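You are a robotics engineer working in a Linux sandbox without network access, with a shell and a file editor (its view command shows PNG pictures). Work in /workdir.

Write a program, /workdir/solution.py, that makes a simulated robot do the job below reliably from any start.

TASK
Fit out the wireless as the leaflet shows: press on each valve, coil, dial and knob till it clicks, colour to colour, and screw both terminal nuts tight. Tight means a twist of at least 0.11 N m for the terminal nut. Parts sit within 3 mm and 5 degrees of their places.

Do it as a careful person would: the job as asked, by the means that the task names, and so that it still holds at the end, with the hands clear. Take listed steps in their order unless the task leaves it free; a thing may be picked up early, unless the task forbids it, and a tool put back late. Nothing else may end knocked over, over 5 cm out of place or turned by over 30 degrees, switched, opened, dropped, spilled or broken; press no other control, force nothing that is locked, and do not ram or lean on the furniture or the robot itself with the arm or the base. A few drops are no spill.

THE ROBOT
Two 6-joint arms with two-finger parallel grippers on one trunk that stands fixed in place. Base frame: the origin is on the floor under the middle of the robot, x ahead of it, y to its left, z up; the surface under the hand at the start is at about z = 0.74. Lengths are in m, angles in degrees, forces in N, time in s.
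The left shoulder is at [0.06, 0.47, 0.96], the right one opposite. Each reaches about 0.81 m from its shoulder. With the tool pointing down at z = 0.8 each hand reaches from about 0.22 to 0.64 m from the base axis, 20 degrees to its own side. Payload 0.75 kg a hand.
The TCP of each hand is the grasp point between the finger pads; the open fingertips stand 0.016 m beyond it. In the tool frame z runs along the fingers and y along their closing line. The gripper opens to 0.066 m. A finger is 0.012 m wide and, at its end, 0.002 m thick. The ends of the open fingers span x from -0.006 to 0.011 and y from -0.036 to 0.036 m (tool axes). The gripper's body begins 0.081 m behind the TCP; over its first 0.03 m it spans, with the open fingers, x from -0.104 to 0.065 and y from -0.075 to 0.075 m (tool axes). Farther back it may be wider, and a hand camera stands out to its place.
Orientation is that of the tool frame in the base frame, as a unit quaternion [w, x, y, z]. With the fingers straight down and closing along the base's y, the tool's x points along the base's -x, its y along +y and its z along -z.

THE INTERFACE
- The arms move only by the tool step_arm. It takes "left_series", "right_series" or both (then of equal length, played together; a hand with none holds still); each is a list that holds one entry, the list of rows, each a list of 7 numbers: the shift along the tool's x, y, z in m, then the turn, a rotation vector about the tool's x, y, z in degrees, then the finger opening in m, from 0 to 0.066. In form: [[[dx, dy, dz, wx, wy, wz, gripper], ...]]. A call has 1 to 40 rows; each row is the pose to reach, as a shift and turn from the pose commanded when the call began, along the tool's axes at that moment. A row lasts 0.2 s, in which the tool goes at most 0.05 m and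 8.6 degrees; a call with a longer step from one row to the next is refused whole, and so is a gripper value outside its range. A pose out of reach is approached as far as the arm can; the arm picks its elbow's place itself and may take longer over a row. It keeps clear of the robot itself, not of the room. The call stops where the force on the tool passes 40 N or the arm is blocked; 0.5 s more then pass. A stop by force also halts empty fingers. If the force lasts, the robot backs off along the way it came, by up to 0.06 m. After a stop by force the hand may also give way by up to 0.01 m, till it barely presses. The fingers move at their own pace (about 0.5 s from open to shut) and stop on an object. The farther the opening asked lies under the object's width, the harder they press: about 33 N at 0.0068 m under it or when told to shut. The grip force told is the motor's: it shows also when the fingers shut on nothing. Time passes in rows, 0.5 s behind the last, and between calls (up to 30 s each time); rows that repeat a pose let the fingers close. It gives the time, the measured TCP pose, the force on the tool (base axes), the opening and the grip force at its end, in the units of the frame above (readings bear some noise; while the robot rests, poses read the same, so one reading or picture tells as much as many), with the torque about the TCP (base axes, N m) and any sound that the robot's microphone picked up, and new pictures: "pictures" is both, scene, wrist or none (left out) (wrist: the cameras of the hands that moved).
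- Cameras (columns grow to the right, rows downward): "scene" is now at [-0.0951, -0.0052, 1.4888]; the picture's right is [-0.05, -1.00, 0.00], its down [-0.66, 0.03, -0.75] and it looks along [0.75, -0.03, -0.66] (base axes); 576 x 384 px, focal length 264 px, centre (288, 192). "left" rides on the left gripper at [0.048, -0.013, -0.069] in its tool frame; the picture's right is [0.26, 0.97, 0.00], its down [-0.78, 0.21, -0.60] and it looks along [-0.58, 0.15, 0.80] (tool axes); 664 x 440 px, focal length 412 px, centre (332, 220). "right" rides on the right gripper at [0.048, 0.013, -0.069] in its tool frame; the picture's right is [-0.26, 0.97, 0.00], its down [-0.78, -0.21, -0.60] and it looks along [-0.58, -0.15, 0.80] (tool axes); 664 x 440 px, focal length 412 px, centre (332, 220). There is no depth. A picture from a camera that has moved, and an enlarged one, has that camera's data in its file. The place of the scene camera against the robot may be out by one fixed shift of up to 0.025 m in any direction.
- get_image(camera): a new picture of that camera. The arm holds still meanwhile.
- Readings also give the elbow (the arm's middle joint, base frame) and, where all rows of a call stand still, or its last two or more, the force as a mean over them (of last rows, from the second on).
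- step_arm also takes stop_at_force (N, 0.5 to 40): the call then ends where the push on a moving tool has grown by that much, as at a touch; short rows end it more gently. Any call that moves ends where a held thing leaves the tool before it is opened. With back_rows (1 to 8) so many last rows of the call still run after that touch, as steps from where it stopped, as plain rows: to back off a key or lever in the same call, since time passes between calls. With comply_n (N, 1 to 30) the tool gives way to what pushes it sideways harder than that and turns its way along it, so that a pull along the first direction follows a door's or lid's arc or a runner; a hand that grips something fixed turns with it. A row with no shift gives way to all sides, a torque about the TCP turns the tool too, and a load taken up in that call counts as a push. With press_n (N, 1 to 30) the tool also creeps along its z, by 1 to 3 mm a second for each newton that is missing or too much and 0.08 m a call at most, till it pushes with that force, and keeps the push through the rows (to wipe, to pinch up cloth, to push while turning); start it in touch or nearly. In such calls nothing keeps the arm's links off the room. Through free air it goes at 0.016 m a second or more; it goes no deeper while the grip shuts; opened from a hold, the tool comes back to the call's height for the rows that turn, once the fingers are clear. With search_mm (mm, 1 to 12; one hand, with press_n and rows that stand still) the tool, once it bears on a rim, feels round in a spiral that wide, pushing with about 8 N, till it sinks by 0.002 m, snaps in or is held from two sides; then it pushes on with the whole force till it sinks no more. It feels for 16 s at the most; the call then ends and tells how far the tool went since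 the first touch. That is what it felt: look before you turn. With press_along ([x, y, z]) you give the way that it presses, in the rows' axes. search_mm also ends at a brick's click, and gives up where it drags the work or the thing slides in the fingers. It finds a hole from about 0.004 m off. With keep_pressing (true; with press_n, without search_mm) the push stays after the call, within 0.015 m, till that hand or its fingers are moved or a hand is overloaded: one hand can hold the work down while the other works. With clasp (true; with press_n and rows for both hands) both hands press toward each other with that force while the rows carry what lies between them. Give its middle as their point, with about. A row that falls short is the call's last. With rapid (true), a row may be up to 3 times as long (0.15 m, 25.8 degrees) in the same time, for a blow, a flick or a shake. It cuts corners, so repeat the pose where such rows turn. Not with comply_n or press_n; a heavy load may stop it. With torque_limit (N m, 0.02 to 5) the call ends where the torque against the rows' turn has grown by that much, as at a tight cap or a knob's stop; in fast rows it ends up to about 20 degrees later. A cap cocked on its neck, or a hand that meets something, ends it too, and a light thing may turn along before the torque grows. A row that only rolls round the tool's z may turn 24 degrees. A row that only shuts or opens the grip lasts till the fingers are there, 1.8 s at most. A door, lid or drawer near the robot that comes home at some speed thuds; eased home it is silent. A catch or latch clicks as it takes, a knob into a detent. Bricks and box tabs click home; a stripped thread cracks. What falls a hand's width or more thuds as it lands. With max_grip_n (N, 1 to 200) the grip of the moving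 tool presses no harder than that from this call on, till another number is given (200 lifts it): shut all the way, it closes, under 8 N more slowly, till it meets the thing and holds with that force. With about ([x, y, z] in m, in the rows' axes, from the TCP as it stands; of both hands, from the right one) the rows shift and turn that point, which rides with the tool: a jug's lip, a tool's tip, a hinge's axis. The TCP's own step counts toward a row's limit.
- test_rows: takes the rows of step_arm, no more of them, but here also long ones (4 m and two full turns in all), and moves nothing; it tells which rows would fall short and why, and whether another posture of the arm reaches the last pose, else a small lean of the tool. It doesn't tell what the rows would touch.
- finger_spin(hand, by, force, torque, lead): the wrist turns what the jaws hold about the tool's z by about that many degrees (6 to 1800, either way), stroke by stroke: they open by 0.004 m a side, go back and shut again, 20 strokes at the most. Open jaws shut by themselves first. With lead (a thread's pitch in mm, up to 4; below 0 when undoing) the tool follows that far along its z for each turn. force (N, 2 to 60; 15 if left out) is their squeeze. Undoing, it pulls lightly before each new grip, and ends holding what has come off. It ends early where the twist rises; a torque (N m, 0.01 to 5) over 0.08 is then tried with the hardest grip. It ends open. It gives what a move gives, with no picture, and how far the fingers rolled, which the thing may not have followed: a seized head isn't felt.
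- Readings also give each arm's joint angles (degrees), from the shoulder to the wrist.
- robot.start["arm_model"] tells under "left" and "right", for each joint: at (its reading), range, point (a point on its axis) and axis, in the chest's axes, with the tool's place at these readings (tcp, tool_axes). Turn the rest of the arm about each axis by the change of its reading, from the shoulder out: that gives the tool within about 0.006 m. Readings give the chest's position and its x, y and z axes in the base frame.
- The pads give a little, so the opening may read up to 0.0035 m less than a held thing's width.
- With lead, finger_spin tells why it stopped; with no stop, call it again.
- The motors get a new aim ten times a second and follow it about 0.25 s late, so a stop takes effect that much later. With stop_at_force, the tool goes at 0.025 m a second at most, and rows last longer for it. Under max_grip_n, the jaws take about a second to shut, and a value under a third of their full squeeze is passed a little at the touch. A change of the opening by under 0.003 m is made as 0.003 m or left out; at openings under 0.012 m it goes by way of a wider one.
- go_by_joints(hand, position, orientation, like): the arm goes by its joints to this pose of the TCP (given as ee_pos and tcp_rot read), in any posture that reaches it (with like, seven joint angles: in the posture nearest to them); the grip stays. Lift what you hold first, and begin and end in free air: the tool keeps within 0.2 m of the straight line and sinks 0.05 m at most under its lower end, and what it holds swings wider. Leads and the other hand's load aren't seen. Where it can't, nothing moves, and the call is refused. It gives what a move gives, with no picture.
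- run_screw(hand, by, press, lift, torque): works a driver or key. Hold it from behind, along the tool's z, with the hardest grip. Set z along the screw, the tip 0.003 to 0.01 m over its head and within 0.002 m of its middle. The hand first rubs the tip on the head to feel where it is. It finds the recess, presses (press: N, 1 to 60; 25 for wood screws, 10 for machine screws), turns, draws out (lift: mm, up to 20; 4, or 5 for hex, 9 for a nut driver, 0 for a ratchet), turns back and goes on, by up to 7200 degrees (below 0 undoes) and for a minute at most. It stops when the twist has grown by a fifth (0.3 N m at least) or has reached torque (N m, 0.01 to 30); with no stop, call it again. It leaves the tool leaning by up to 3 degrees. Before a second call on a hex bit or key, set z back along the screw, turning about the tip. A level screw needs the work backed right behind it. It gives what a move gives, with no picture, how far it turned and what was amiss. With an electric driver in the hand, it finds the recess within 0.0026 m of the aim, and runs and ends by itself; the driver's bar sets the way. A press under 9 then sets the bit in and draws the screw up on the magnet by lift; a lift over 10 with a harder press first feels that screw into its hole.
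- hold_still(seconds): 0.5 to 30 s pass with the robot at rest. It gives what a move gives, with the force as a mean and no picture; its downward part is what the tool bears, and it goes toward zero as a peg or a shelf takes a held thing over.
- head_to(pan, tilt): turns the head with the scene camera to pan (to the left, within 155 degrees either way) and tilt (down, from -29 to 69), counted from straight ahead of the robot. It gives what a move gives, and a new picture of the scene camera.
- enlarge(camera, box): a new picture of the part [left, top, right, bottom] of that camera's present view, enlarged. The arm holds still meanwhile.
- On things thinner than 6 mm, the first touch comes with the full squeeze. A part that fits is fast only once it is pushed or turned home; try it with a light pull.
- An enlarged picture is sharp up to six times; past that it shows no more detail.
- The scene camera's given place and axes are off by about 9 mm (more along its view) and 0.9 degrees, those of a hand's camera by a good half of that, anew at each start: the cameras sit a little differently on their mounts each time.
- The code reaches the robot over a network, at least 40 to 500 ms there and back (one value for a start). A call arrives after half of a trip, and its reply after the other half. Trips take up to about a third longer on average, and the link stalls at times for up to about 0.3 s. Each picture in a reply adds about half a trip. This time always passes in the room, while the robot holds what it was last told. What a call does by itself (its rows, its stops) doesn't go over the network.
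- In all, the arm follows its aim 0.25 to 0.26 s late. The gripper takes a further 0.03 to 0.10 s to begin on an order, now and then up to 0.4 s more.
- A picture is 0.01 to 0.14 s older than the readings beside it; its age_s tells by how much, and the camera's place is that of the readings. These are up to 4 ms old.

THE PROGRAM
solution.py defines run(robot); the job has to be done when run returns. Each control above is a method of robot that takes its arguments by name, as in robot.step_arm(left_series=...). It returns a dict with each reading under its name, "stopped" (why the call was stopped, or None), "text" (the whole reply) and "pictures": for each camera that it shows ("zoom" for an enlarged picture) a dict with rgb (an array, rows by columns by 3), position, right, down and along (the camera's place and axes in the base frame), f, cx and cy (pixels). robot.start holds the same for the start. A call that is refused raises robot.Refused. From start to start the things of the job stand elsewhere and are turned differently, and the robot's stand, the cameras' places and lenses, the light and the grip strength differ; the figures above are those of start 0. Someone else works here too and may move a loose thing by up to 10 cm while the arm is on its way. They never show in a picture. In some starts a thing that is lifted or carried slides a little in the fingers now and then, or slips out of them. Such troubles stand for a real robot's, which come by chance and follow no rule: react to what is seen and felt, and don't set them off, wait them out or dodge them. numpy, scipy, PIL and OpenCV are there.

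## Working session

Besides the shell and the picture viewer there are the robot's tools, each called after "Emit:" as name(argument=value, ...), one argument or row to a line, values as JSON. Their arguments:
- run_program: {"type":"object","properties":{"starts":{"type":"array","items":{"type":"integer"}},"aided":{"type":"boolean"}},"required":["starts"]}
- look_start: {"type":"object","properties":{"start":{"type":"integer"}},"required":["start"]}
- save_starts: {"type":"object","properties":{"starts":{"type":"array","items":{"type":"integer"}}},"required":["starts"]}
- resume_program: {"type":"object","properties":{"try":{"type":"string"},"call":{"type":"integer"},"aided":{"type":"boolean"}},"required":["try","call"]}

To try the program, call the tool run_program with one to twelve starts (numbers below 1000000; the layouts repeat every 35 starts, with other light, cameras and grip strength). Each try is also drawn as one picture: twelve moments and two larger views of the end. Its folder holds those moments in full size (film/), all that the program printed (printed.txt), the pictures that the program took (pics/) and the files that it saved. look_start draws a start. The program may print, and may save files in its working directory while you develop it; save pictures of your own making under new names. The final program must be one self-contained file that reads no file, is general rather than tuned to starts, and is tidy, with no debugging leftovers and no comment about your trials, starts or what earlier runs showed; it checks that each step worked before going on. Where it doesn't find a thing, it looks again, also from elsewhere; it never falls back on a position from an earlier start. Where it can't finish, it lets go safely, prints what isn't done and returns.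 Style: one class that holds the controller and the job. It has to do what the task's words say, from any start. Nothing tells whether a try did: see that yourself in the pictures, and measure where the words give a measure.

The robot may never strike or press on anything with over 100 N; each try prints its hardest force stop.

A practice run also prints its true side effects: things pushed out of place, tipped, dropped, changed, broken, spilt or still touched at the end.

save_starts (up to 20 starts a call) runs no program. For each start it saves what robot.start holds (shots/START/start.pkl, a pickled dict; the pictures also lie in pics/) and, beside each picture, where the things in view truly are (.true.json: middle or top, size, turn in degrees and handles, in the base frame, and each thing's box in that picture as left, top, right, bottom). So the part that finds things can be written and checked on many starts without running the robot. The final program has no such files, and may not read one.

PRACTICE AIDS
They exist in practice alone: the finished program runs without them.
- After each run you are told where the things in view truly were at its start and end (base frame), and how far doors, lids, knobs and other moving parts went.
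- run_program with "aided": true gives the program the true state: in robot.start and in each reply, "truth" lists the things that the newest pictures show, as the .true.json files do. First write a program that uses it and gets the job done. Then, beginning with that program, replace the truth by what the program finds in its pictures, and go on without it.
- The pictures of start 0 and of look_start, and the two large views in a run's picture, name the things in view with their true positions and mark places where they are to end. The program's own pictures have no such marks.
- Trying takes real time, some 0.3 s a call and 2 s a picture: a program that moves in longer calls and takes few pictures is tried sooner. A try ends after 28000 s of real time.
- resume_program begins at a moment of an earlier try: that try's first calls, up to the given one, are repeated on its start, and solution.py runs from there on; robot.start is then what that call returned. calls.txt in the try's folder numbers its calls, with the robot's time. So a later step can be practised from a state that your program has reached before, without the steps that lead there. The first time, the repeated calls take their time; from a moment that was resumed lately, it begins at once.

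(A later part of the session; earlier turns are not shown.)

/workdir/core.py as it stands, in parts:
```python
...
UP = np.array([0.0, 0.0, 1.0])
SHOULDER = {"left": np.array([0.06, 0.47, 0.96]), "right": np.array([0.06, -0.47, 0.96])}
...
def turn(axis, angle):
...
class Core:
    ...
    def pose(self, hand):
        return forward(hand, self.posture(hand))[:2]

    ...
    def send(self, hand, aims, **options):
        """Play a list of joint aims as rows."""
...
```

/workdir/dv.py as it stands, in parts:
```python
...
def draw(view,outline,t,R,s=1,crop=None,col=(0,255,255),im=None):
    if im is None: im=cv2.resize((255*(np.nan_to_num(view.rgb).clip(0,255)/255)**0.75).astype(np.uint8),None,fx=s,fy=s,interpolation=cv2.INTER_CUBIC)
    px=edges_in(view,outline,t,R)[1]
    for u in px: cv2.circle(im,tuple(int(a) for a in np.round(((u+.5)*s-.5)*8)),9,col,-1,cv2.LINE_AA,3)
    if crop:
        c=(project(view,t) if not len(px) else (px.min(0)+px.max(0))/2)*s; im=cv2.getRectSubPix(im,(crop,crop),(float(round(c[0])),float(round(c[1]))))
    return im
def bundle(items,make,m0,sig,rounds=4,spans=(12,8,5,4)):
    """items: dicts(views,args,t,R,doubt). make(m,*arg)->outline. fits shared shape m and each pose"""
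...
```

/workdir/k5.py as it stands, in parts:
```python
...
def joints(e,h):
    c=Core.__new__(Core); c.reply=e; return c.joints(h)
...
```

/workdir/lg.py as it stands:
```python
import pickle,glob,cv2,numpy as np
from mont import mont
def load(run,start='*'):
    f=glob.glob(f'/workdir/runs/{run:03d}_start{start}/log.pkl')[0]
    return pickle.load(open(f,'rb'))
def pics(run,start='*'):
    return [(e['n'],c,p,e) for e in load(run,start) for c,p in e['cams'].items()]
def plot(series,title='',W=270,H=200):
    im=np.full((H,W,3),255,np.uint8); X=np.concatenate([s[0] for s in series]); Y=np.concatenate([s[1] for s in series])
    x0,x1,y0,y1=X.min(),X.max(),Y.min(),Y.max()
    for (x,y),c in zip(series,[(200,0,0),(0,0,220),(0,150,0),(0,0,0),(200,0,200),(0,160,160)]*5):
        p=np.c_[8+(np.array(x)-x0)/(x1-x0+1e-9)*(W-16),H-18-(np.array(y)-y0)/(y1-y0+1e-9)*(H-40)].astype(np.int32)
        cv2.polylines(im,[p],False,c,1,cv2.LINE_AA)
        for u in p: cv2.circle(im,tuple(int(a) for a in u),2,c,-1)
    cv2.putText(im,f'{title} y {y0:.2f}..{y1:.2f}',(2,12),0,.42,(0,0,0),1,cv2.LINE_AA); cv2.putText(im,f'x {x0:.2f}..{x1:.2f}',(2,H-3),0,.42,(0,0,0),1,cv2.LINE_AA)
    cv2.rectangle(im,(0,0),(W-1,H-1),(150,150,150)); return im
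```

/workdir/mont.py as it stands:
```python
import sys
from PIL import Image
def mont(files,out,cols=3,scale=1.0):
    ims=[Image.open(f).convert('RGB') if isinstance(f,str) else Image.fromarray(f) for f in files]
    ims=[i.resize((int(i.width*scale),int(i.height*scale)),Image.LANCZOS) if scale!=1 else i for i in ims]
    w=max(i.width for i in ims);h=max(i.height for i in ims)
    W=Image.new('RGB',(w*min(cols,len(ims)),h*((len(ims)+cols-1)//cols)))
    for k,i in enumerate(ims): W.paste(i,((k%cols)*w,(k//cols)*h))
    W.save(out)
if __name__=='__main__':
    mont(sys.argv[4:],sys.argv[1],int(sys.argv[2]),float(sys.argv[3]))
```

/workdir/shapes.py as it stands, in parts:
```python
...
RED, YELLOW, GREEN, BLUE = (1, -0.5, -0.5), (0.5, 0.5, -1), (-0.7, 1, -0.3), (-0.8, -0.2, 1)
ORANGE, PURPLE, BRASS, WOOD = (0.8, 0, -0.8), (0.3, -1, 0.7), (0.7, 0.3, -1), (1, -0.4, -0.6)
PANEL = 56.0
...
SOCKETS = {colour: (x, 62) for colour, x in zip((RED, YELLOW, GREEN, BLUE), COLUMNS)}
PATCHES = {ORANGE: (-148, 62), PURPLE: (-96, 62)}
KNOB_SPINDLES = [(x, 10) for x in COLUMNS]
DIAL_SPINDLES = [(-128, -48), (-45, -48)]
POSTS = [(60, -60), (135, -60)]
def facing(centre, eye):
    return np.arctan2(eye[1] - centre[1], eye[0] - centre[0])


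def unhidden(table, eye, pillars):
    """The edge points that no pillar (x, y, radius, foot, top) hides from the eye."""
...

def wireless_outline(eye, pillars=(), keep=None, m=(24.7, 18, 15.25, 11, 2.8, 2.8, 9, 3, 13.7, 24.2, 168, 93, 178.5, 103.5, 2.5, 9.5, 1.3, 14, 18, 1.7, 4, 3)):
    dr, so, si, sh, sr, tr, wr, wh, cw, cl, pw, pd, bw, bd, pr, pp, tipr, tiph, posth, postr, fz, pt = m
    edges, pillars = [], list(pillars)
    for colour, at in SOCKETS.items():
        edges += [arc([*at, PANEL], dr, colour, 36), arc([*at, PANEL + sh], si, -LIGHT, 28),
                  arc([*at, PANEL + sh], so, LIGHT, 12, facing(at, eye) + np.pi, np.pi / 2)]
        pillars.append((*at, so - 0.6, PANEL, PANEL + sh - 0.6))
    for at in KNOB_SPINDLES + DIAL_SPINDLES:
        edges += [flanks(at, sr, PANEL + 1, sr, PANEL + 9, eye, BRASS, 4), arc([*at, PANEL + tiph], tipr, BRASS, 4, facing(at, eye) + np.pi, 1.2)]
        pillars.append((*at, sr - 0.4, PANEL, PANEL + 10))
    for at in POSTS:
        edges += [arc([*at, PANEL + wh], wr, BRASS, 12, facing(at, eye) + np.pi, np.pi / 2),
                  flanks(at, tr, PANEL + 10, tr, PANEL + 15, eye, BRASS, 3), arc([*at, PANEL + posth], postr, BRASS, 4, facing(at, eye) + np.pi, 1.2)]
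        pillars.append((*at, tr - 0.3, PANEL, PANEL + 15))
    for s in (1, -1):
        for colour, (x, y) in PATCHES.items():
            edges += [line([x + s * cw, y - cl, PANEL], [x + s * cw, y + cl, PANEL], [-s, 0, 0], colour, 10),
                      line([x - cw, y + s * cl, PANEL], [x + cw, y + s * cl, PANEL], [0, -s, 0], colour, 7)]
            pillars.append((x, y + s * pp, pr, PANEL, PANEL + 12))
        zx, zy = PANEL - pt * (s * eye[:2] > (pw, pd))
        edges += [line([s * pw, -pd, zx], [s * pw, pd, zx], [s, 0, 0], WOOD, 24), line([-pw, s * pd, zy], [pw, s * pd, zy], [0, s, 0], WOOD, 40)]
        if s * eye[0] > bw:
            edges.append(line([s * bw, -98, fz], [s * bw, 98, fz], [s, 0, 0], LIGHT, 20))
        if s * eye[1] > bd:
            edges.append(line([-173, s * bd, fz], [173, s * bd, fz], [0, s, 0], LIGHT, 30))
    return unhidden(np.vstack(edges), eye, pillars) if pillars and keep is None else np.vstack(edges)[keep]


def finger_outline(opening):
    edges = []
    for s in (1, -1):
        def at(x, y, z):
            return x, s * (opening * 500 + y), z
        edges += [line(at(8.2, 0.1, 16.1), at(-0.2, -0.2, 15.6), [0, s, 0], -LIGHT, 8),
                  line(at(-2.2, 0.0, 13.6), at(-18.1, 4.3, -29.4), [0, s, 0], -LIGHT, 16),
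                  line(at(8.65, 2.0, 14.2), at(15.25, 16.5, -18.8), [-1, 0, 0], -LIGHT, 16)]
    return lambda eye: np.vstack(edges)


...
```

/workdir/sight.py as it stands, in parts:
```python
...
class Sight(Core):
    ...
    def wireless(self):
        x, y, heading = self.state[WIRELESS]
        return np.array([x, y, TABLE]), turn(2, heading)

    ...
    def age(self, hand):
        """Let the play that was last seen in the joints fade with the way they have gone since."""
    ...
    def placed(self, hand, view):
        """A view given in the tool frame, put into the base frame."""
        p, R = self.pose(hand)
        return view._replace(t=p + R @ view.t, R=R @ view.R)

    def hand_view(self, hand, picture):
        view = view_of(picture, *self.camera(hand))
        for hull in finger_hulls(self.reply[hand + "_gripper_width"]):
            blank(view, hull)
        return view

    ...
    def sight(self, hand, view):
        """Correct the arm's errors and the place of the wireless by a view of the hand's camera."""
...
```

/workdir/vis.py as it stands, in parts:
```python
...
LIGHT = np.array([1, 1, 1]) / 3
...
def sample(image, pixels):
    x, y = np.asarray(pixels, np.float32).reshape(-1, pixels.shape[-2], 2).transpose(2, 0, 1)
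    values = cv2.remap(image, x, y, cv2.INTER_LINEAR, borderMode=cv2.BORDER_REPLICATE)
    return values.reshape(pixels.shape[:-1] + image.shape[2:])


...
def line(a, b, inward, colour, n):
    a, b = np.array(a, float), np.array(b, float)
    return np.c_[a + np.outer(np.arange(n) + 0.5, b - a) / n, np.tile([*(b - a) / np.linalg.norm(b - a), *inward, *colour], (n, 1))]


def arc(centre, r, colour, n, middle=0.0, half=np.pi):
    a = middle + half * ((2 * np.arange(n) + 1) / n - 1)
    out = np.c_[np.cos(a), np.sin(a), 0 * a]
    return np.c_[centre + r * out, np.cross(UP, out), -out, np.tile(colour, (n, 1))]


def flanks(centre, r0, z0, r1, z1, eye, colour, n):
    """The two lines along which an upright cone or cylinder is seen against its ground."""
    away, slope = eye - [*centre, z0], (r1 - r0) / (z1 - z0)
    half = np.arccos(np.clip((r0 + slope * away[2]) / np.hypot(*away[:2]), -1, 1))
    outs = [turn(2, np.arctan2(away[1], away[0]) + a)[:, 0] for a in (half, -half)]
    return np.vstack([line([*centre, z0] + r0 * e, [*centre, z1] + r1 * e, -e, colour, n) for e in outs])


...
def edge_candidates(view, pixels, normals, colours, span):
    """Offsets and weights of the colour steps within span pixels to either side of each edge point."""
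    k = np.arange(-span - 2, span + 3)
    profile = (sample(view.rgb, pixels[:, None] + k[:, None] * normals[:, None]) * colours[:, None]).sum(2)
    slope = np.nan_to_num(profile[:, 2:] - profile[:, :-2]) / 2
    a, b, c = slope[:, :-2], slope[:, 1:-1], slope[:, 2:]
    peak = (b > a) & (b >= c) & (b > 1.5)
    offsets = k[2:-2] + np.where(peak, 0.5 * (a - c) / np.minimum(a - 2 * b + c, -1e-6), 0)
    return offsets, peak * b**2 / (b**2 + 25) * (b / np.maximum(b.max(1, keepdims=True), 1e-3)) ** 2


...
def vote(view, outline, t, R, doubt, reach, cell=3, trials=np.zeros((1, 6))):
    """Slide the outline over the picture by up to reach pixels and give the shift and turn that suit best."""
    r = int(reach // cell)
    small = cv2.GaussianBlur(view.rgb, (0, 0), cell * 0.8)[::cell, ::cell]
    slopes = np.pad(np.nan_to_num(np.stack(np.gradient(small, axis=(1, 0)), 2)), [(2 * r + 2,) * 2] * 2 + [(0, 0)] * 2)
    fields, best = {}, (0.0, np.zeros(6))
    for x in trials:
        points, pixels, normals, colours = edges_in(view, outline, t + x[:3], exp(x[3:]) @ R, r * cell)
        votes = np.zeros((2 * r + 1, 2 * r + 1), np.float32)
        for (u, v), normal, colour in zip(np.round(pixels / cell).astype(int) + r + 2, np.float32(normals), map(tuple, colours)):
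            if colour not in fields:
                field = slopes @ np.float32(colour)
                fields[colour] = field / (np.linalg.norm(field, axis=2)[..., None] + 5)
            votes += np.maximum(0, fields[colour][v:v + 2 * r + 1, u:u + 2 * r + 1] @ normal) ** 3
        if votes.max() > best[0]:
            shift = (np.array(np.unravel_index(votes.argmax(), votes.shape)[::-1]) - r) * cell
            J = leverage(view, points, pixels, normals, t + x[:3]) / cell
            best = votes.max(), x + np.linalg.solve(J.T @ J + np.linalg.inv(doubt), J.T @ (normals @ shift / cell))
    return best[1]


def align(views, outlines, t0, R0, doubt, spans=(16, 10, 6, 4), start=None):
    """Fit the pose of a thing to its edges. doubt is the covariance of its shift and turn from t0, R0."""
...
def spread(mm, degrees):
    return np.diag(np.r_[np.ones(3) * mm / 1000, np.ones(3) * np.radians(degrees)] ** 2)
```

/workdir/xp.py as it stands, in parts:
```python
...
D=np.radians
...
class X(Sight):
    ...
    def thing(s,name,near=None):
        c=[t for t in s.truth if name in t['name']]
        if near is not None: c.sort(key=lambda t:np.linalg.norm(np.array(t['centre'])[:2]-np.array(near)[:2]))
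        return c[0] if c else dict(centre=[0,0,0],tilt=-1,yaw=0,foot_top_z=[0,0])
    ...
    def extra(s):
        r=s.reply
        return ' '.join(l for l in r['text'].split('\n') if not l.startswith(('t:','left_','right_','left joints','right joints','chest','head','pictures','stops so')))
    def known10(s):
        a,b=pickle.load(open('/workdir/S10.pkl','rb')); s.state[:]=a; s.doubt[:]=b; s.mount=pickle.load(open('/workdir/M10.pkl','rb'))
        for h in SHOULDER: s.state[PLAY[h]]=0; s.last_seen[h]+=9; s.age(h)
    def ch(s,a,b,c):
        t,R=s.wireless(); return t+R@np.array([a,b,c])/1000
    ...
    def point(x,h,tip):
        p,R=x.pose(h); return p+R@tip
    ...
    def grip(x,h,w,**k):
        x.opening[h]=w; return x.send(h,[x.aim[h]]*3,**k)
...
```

View /workdir/v/a.png

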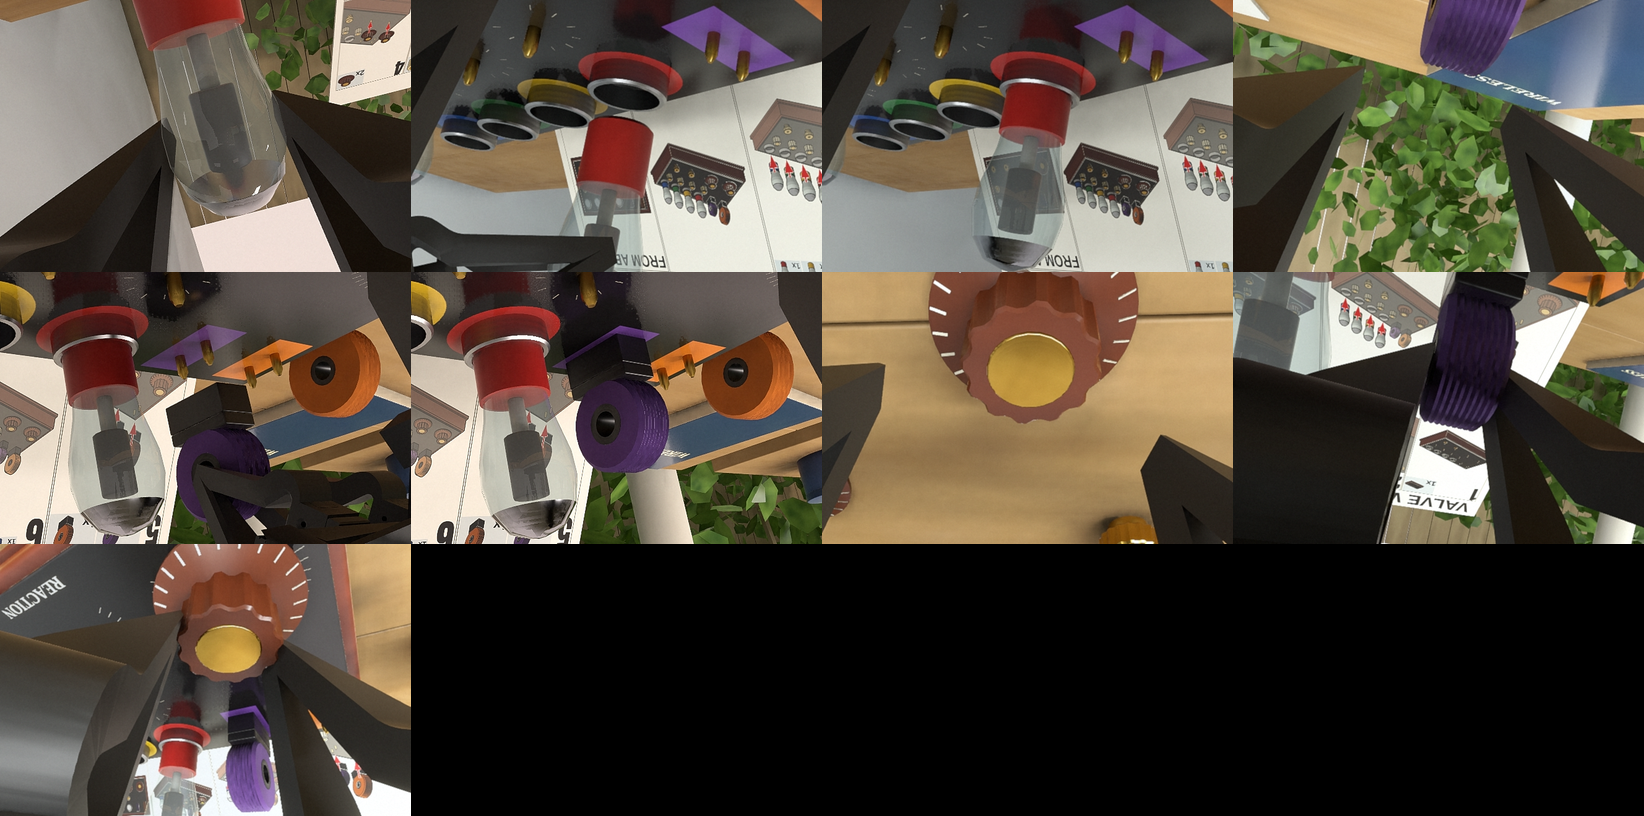

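```bash
cd /workdir && sed -i 's/if s \* eye\[0\] > bw:/if s * eye[0] > 180:/; s/if s \* eye\[1\] > bd:/if s * eye[1] > 105:/; s/(s \* eye\[:2\] > (pw, pd))/(s * eye[:2] > (168, 93))/' shapes.py && time python3 c1.py | tail -3
```

```text
round 4 [ 24.63  17.99  15.33  10.99   2.79   2.92   8.66   3.86  13.73  24.18 167.71  92.62 178.18 103.57   2.5    9.5    1.73  12.97  17.18   2.     2.78   3.77] rms 0.52
sd [0.01 0.04 0.02 0.02 0.01 0.02 0.04 0.08 0.03 0.04 0.04 0.04 0.09 0.09 1.   1.   0.08 0.06 0.09 0.08 0.17 0.09]
dr, so, si, sh, sr, tr, wr, wh, cw, cl, pw, pd, bw, bd, pr, pp, tipr, tiph, posth, postr, fz, pt
real	0m14.480s
user	0m13.860s
sys	0m0.237s
```

View /workdir/v/a.png

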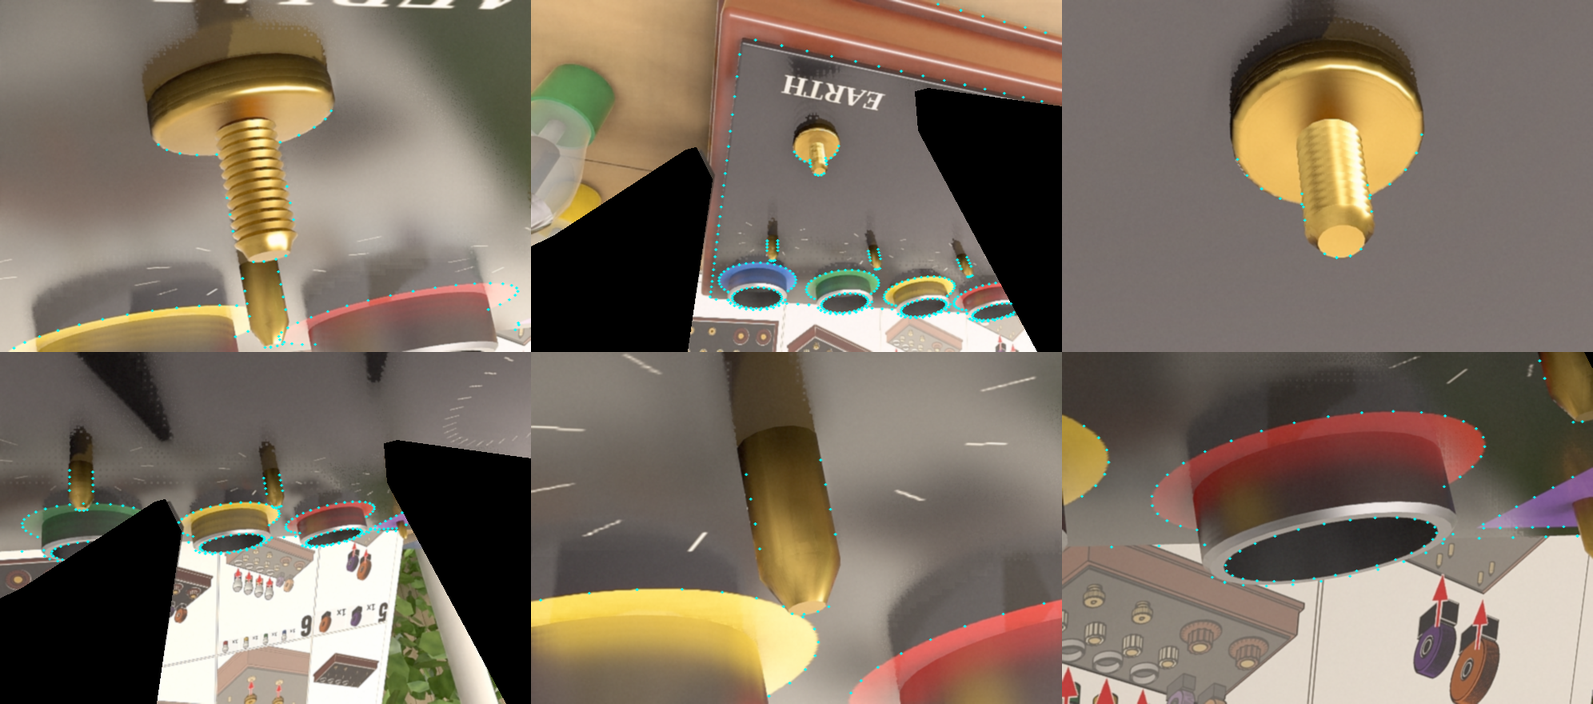

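```bash
cd /workdir && python3 - <<'E'
s=open('shapes.py').read()
a=s.index('def wireless_outline'); b=s.index('def finger_outline')
s=s[:a]+'''def far_arc(centre, z, r, eye, colour, n, half=np.pi / 2):
    return arc([*centre, z], r, colour, n, facing(centre, eye) + np.pi, half)


def wireless_outline(eye, pillars):
    edges, pillars = [], list(pillars)
    for colour, at in SOCKETS.items():
        edges += [arc([*at, PANEL], 24.63, colour, 36), arc([*at, PANEL + 11], 15.33, -LIGHT, 28),
                  far_arc(at, PANEL + 11, 18, eye, LIGHT, 12)]
        pillars.append((*at, 17.4, PANEL, PANEL + 10.4))
    for at in KNOB_SPINDLES + DIAL_SPINDLES:
        edges += [flanks(at, 2.8, PANEL + 1, 2.8, PANEL + 9, eye, BRASS, 4), far_arc(at, PANEL + 13, 1.7, eye, BRASS, 3, 1.0)]
        pillars.append((*at, 2.4, PANEL, PANEL + 10))
    for at in POSTS:
        edges += [far_arc(at, PANEL + 3.85, 8.66, eye, BRASS, 12), far_arc(at, PANEL + 17.1, 2, eye, BRASS, 3, 1.0),
                  flanks(at, 2.9, PANEL + 10, 2.9, PANEL + 15, eye, BRASS, 3)]
        pillars.append((*at, 2.6, PANEL, PANEL + 15))
    for s in (1, -1):
        for colour, (x, y) in PATCHES.items():
            edges += [line([x + s * 13.7, y - 24, PANEL], [x + s * 13.7, y + 24, PANEL], [-s, 0, 0], colour, 10),
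                      line([x - 13.5, y + s * 24.2, PANEL], [x + 13.5, y + s * 24.2, PANEL], [0, -s, 0], colour, 7)]
            pillars.append((x, y + s * 9.5, 2.5, PANEL, PANEL + 12))
        zx, zy = PANEL - 3.8 * (s * eye[:2] > (168, 93))
        edges += [line([s * 167.7, -92, zx], [s * 167.7, 92, zx], [s, 0, 0], WOOD, 24),
                  line([-167, s * 92.6, zy], [167, s * 92.6, zy], [0, s, 0], WOOD, 40)]
        if s * eye[0] > 180:
            edges.append(line([s * 178.2, -98, 2.8], [s * 178.2, 98, 2.8], [s, 0, 0], LIGHT, 20))
        if s * eye[1] > 105:
            edges.append(line([-173, s * 103.6, 2.8], [173, s * 103.6, 2.8], [0, s, 0], LIGHT, 30))
    return unhidden(np.vstack(edges), eye, pillars)


AXIS, ANY = (0, 0), (0, 0, 0)


def near_arc(z, r, eye, colour, n, half=1.3):
    return arc([0, 0, z], r, colour, n, facing(AXIS, eye), half)


def drum(r0, z0, r1, z1, r, eye, colour):
    """The rim of a low round part of radius r as seen against its ground."""
    return np.vstack([near_arc(z0, r0, eye, colour, 14), far_arc(AXIS, z1, r1, eye, colour, 20, 1.4),
                      flanks(AXIS, r, z0 + 1, r, z1 - 1, eye, colour, 4)])


def knob_outline(eye, m=(8.2, 19, 12.4, 0, 12.3, 18.5, 12.8)):
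    return np.vstack([arc([0, 0, m[1]], m[0], BRASS, 40), drum(*m[2:], eye, ANY)])


def nut_outline(eye, m=(3.1, 16, 12.5, 7, 12.2, 15.5, 12.8, 12.0)):
    return np.vstack([arc([0, 0, m[1]], m[0], -LIGHT, 24), drum(*m[2:7], eye, ANY), near_arc(16, m[7], eye, ANY, 14)])


def dial_outline(eye, m=(10.5, 24, 28, 0.5, 28, 2, 16.2, 23)):
    table = np.vstack([arc([0, 0, m[1]], m[0], BRASS, 40), near_arc(m[3], m[2], eye, ANY, 30, np.pi / 2),
                       far_arc(AXIS, m[5], m[4], eye, ANY, 24), far_arc(AXIS, m[7], m[6], eye, ANY, 14, 1.0)])
    return unhidden(table, eye, [(0, 0, 15, 3, 22)])


def valve_outline(eye, colour, m=(15, 0.3, 14.8, 28, 14.5, 6.5, 44, 68, 2.6, 15, 18.8)):
    edges = [flanks(AXIS, m[0], 2, m[0], 26, eye, colour, 14), flanks(AXIS, m[5], 47, m[5], 64, eye, -LIGHT, 8),
             flanks(AXIS, m[9], 38, m[10], 56, eye, ANY, 8)]
    if eye[2] > 8:
        edges.append(near_arc(m[1], m[2], eye, colour, 20))
    if eye[2] > 36:
        edges += [far_arc(AXIS, m[3], m[4], eye, colour, 16, 1.3), near_arc(m[3], m[4], eye, ANY, 14, 1.2)]
    return unhidden(np.vstack(edges), eye, [(0, 0, 6, 43, 70), (0, 0, 2.5, 28, 43)])


def coil_outline(eye, colour, radius, m=(8.5, -0.3, 16, 9.5, 8, 10, 18, 0.3)):
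    """A wound disc across x, upright on a dark block."""
    swing = np.array([[0, 0, 1], [0, 1, 0], [-1, 0, 0.0]])
    middle = np.array([0, 0, m[2] + radius])
    seen, r = (eye - middle) @ swing, radius + m[1]
    if abs(seen[2]) > 12:
        near = np.sign(seen[2])
        disc = [far_arc(AXIS, near * m[0], r, seen, colour, 24, 1.4), near_arc(-near * m[0], r, seen, colour, 24, 1.4),
                arc([0, 0, near * m[3]], m[4], -np.array(colour), 16)]
    else:
        disc = [near_arc(s * m[0], r, seen, colour, 16, 1.0) for s in (1, -1)]
        for s, edge in zip((1, -1), disc):
            edge[:, 6:9] = 0, 0, -s
    disc = np.vstack(disc + [flanks(AXIS, radius, -7, radius, 7, seen, colour, 6)])
    disc[:, :9] = (disc[:, :9].reshape(-1, 3, 3) @ swing.T).reshape(-1, 9)
    disc[:, :3] += middle
    w, d, z = m[5:8]
    corners = np.array([[w, d, z], [-w, d, z], [-w, -d, z], [w, -d, z]])
    front = [(eye - a) @ np.cross(b - a, UP) > 0 for a, b in zip(corners, np.roll(corners, -1, 0))]
    block = [line(a, b, UP, ANY, 8) for a, b, shown in zip(corners, np.roll(corners, -1, 0), front) if shown]
    block += [line(a + UP, a + 12 * UP, -a * [1, 1, 0], ANY, 6) for k, a in enumerate(corners) if front[k] != front[k - 1]]
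    return np.vstack([disc[disc[:, 2] > 19], *block])


'''+s[b:]
open('shapes.py','w').write(s)
s=open('vis.py').read()
s=s.replace('''    profile = (sample(view.rgb, pixels[:, None] + k[:, None] * normals[:, None]) * colours[:, None]).sum(2)
    slope = np.nan_to_num(profile[:, 2:] - profile[:, :-2]) / 2
''','''    profile = sample(view.rgb, pixels[:, None] + k[:, None] * normals[:, None])
    change = np.nan_to_num(profile[:, 2:] - profile[:, :-2]) / 2
    slope = np.where(colours.any(1)[:, None], (change * colours[:, None]).sum(2), np.linalg.norm(change, axis=2) / 2)
''')
s=s.replace('''                field = slopes @ np.float32(colour)
                fields[colour] = field / (np.linalg.norm(field, axis=2)[..., None] + 5)
            votes += np.maximum(0, fields[colour][v:v + 2 * r + 1, u:u + 2 * r + 1] @ normal) ** 3''','''                field = slopes @ np.float32(colour if any(colour) else LIGHT)
                fields[colour] = field / (np.linalg.norm(field, axis=2)[..., None] + 5)
            match = fields[colour][v:v + 2 * r + 1, u:u + 2 * r + 1] @ normal
            votes += np.maximum(match, 0 if any(colour) else -match) ** 3''')
open('vis.py','w').write(s)
E
cat > p1.py <<'E'
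from sight import *; from dv import *
import types,inspect,sys
from functools import partial
M=pickle.load(open('M10.pkl','rb')); a,b=pickle.load(open('S10.pkl','rb'))
C=np.array([0.593,-0.027]); 
def items_for(spec):
    """spec: (run,n,kind,arg) kind: table(xy,yaw) / seat(xy,z) / hand"""
    out=[]
    for run,n,mode,arg in spec:
        L=load(run); x=Sight(types.SimpleNamespace(start=L[0])); x.mount=M; x.state[:]=a; x.doubt[:]=b
        for h in SHOULDER: x.last_seen[h]+=9; x.age(h)
        e=L[n-1]; c=[k for k in e['cams'] if k!='scene'][0]; h=e.get('hand',c); x.reply=[l for l in L[:n] if 'left_ee_pos' in l][-1]; v=x.hand_view(h,e['cams'][c])
        if mode=='seat':
            x.pillars=[(*arg[:2],14,56,80)]; f=x.sight(h,v); f=x.sight(h,v); t,R=x.wireless(); t=t+R@np.array(arg)/1000; d=spread(.3,.5); print(run,n,f and (f.count,round(f.agree,2)))
        elif mode=='table': t=np.r_[arg[:2],0.74]; R=turn(2,np.radians(arg[2])); d=spread(1.5,.5)
        else:
            p,Rt=x.pose(h); t=p+Rt@np.array(arg[:3])/1000; R=turn(2,np.radians(arg[3])); d=spread(2,1)
        out.append(dict(views=[x.placed(h,v)],t=t,R=R,doubt=d))
    return out
def run(fn,spec,sig,name,**kw):
    m0=np.array(inspect.signature(fn).parameters['m'].default,float); items=items_for(spec)
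    make=lambda m,eye,k:(lambda e,tab=fn(eye,m=m,**k):tab)
    for it,s in zip(items,spec):
        it['args']=[((it['views'][0].t-it['t'])@it['R']*1000,kw.get('each',{}).get(s[:2],kw.get('k',{})))]; it['x']=vote(it['views'][0],make(m0,*it['args'][0]),it['t'],it['R'],it['doubt'],36 if s[2]!='seat' else 6)
    if sig: m=bundle(items,make,m0,np.ones(len(m0))*sig,4,(16,10,6,4))
    else:
        m=m0
        for it in items: it['fit']=align(it['views'],[make(m,*it['args'][0])],it['t'],it['R'],it['doubt'],start=it['x'])
    print([(round(it['fit'].agree,2),(it['fit'].shift[:3]*1000).round(1).tolist()) for it in items])
    return [draw(it['views'][0],make(m,*it['args'][0]),it['fit'].t,it['fit'].R,crop=kw.get('crop',400)) for it in items]
if __name__=='__main__':
  A=run(knob_outline,[(13,10,'table',(.434,-.194,0)),(13,13,'table',(.434,-.194,0)),(14,5,'table',(.434,-.194,0)),(14,44,'seat',(81,10,56)),(14,47,'seat',(81,10,56)),(14,50,'seat',(81,10,56))],.5,'knob')
  B=run(nut_outline,[(15,4,'table',(.386,.185,0)),(15,7,'table',(.386,.185,0)),(15,10,'hand',(4.6,0,20,0)),(15,25,'hand',(-1,0,18.7,0)),(15,32,'seat',(135,-60,66)),(15,33,'seat',(135,-60,66))],.7,'nut')
  Dd=run(dial_outline,[(16,94,'table',(.47,.341,0)),(16,98,'table',(.47,.341,0)),(16,112,'seat',(-128,-48,56)) if 0 else (16,111,'seat',(-128,-48,56)),(16,114,'seat',(-128,-48,56))],.7,'dial')
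  mont([A[k] for k in (0,1,3,5)]+[B[k] for k in (0,2,3,5)]+Dd,'v/a.png',4,0.9)
E
python3 p1.py 2>&1 | grep -v 'round [012]'
```

```text
14 44 (91, np.float64(0.69))
14 47 (91, np.float64(0.69))
14 50 (193, np.float64(0.72))
round 3 [ 7.87 19.75 12.6   1.06 12.23 19.14 12.85] rms 0.9
sd [0.03 0.17 0.06 0.2  0.06 0.17 0.04]
[(np.float64(0.75), [1.7, -1.2, 0.6]), (np.float64(0.66), [0.7, -0.4, 1.7]), (np.float64(0.71), [2.1, -0.2, 0.2]), (np.float64(0.74), [0.1, 0.2, 0.3]), (np.float64(0.75), [0.2, 0.3, 0.3]), (np.float64(0.75), [-0.0, 0.1, 0.3])]
15 32 (113, np.float64(0.76))
15 33 (114, np.float64(0.75))
round 3 [ 3.19 15.84 12.95  7.03 12.36 15.3  12.87 12.21] rms 0.82
sd [0.02 0.13 0.07 0.18 0.08 0.2  0.06 0.07]
[(np.float64(0.62), [-0.1, 1.2, -0.2]), (np.float64(0.71), [0.2, 0.8, -0.6]), (np.float64(0.57), [-0.8, 0.8, -2.9]), (np.float64(0.15), [1.6, 0.2, 2.2]), (np.float64(0.74), [0.4, 0.5, 0.2]), (np.float64(0.74), [0.4, 0.5, 0.2])]
16 111 (121, np.float64(0.54))
16 114 (260, np.float64(0.62))
round 3 [10.36 24.62 28.3   1.38 28.24  2.1  16.16 23.89] rms 0.9
sd [0.05 0.25 0.09 0.32 0.18 0.4  0.22 0.3 ]
[(np.float64(0.71), [-0.6, 0.9, -2.1]), (np.float64(0.74), [-0.9, 0.8, -1.3]), (np.float64(0.73), [0.2, -0.4, 0.3]), (np.float64(0.65), [0.3, -0.1, 0.3])]
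```

View /workdir/v/a.png

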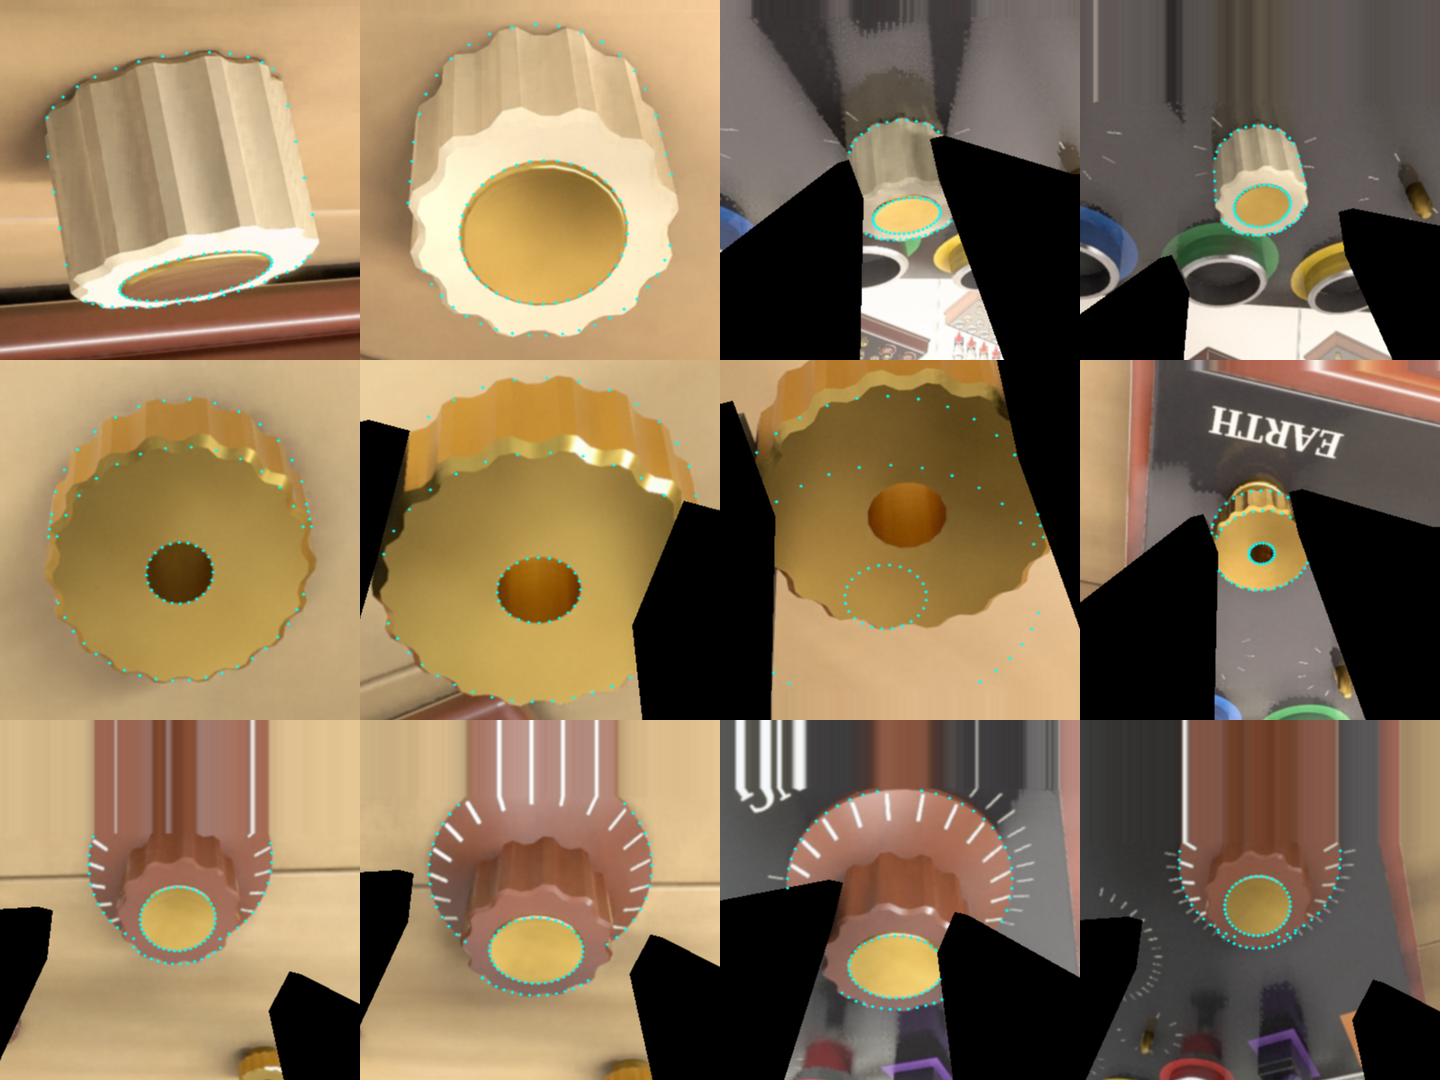

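```bash
cd /workdir && sed -i 's/m=(8.2, 19, 12.4, 0, 12.3, 18.5, 12.8)/m=(7.87, 19.2, 12.55, 0.4, 12.25, 18.6, 12.8)/; s/m=(3.1, 16, 12.5, 7, 12.2, 15.5, 12.8, 12.0)/m=(3.19, 15.9, 12.8, 7, 12.36, 15.3, 12.85, 12.2)/; s/m=(10.5, 24, 28, 0.5, 28, 2, 16.2, 23)/m=(10.36, 24.1, 28.2, 0.8, 28.2, 1.6, 16.2, 23.4)/' shapes.py && cat > p2.py <<'E'
from p1 import *
A=run(valve_outline,[(13,16,'table',(.554,-.4,0)),(13,19,'table',(.554,-.4,0)),(16,48,'seat',(-35,62,56)),(16,66,'seat',(-35,62,56)),(16,90,'seat',(-35,62,56)),(16,13,'hand',(58,0,30.5,0)),(16,8,'table',(.554,-.4,0))],1,'v',k=dict(colour=RED),crop=440)
B=run(coil_outline,[(16,90,'seat',(-96,62,56)),(16,59,'table',(.721,.328,-85)),(16,86,'seat',(-96,62,56)),(16,83,'seat',(-96,62,58)),(16,66,'table',(.654,.221,-83))],1,'c',k=dict(colour=PURPLE,radius=22),each={(16,66):dict(colour=ORANGE,radius=29)},crop=440)
mont(A+B,'v/a.png',4,0.85)
E
python3 p2.py 2>&1 | grep -v 'round [012]'
```

```text
16 48 (281, np.float64(0.71))
16 66 (165, np.float64(0.74))
16 90 (164, np.float64(0.63))
round 3 [14.95  1.82 14.81 29.94 14.83  7.36 44.   68.    2.6  14.44 18.95] rms 0.52
sd [0.03 0.25 0.15 0.18 0.07 0.03 1.   1.   1.   0.07 0.08]
[(np.float64(0.82), [1.6, 0.3, 1.3]), (np.float64(0.74), [0.9, 2.0, 2.4]), (np.float64(0.58), [0.0, -0.1, 0.1]), (np.float64(0.59), [0.0, -0.1, 0.0]), (np.float64(0.62), [-0.0, -0.1, 0.0]), (np.float64(0.76), [0.6, 0.9, -0.6]), (np.float64(0.71), [2.5, -0.2, 2.3])]
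16 90 (166, np.float64(0.62))
16 86 None
16 83 (165, np.float64(0.6))
round 3 [ 9.25 -0.86 16.33  9.95  9.52  9.69 17.91  0.43] rms 0.7
sd [0.08 0.07 0.18 0.07 0.06 0.1  0.11 0.2 ]
[(np.float64(0.8), [0.1, 0.0, -0.3]), (np.float64(0.77), [1.5, 0.8, 0.8]), (np.float64(0.5), [0.0, -0.1, 0.6]), (np.float64(0.55), [-0.3, 0.2, -0.2]), (np.float64(0.41), [0.2, 0.4, -2.2])]
```

View /workdir/v/a.png

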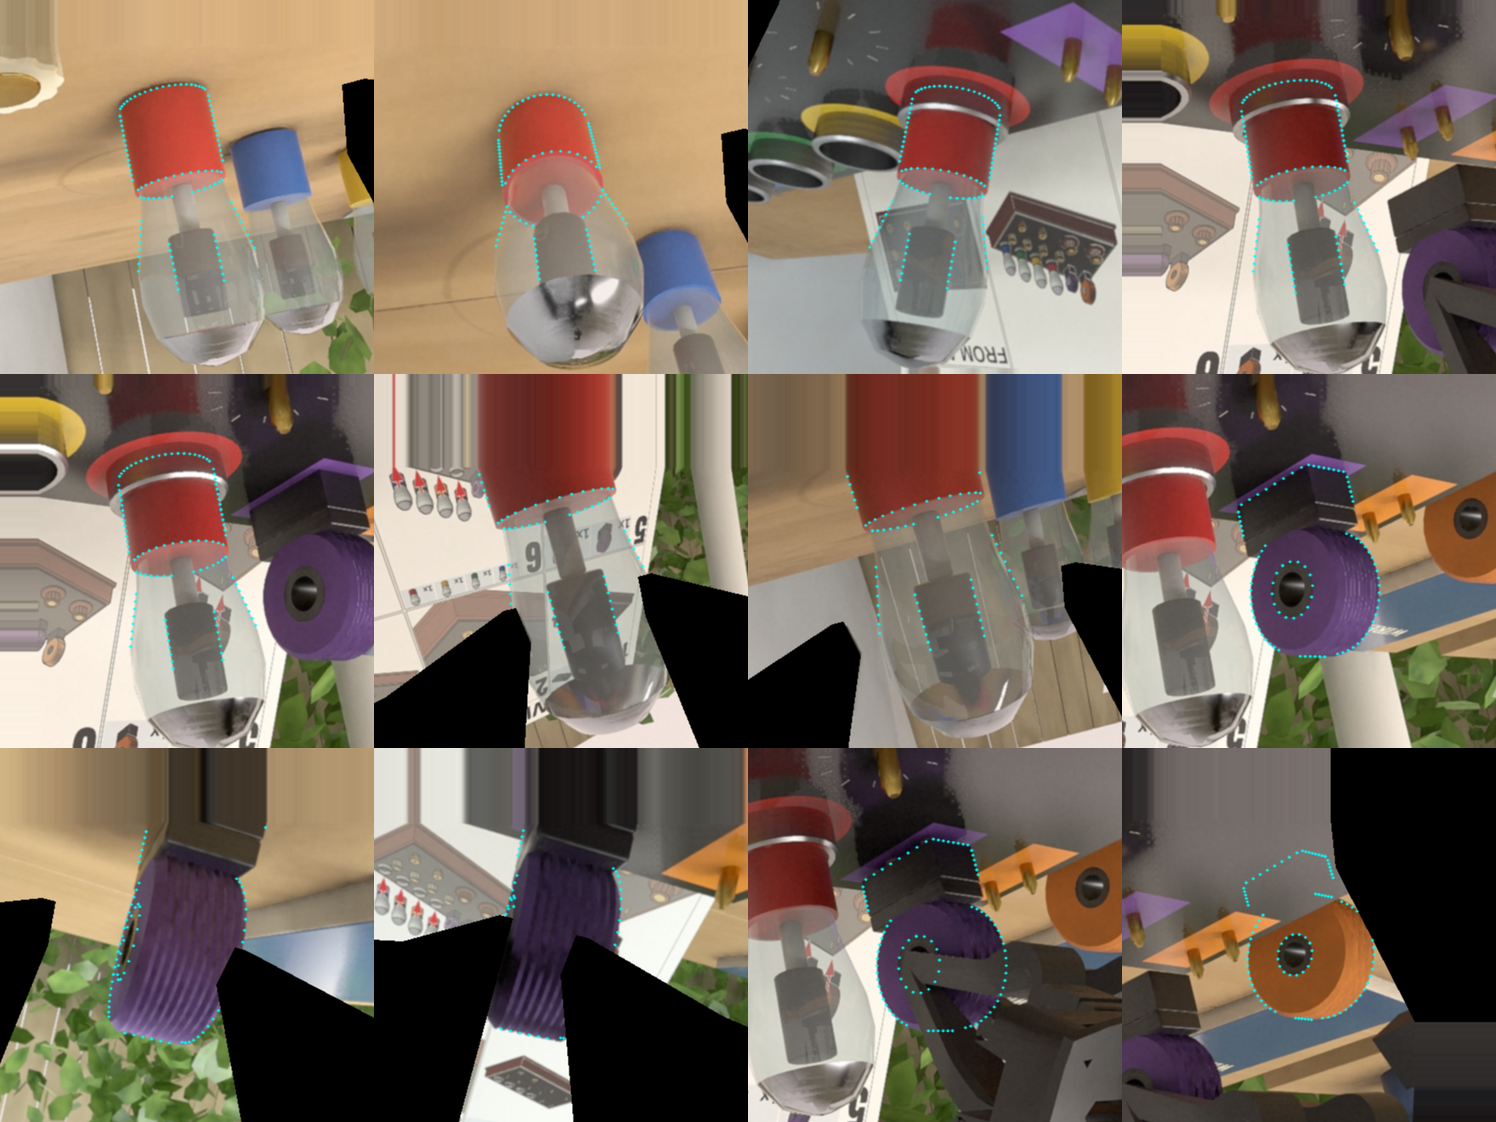

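```bash
cd /workdir && sed -i 's/m=(15, 0.3, 14.8, 28, 14.5, 6.5, 44, 68, 2.6, 15, 18.8)/m=(14.95, 0.6, 14.8, 29.9, 14.83, 7.36, 44, 68, 2.6, 14.44, 18.95)/; s/m=(8.5, -0.3, 16, 9.5, 8, 10, 18, 0.3)/m=(9.25, -0.7, 16.2, 9.95, 9.5, 9.7, 17.9, 0.4)/' shapes.py
python3 - <<'E'
from lg import *
L=load(16); print([k for k in L[43] if not k.startswith(('left','right'))], L[43].get('heard'))
E
sed -n 30,40p runs/015_start10/calls.txt | cut -c1-150
cat > solution.py <<'E'
import sys; sys.path.insert(0,'/workdir')
from xp import *
def run(robot):
    x=X(robot); x.known10(); h='right'; S=x.ch(135,-60,56); base=np.array([0,0,0.0187])
    def roll(by,step=24,rest=0,**k):
        n=int(np.ceil(abs(by)/step)); q=x.aim[h]
        return x.send(h,[q+np.eye(6)[5]*D(by)*min(1,(i+1)/n) for i in range(n+rest)],**k)
    def tell(tag):
        k=x.thing('nut',S); r=x.reply
        print(x.n,tag,'q6 %.1f'%np.degrees(x.joints(h)[5]),'est',np.round((x.point(h,base)-S)*1000,1),'z',k['foot_top_z'][0],'yaw',k['yaw'],k['tilt'],'F',r[h+'_ft_force'],'Tz',r[h+'_wrist_torque'][2],'w',r[h+'_gripper_width'],x.extra()[:100])
    tell('start')
    x.grip(h,0.036); roll(-135-np.degrees(x.joints(h)[5]),pictures='wrist'); tell('back')
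    for k in range(12):
        x.grip(h,0.0); r=roll(270,torque_limit=0.08,pictures='wrist'); tell('turn')
        if r['stopped']: break
        x.grip(h,0.036); roll(-135-np.degrees(x.joints(h)[5]))
    for k in range(14):
        r=roll(3,rest=2,pictures='wrist'); tell('more')
        if 'crack' in r['text']: break
E
```

```text
['stopped', 'text', 't', 'chest position', 'chest axes', 'head pan, tilt', 'heard', 'truth', 'n', 'name', 'args', 'cams', 'aim', 'pose', 'mount', 'state'] snap
30 49.2 s step_arm
31 50.6 s step_arm
32 52.2 s step_arm
33 54.0 s step_arm
34 95.6 s finger_spin
35 95.8 s get_image
36 127.0 s finger_spin
37 127.2 s get_image
38 161.9 s finger_spin
39 162.1 s get_image
40 187.9 s finger_spin
```

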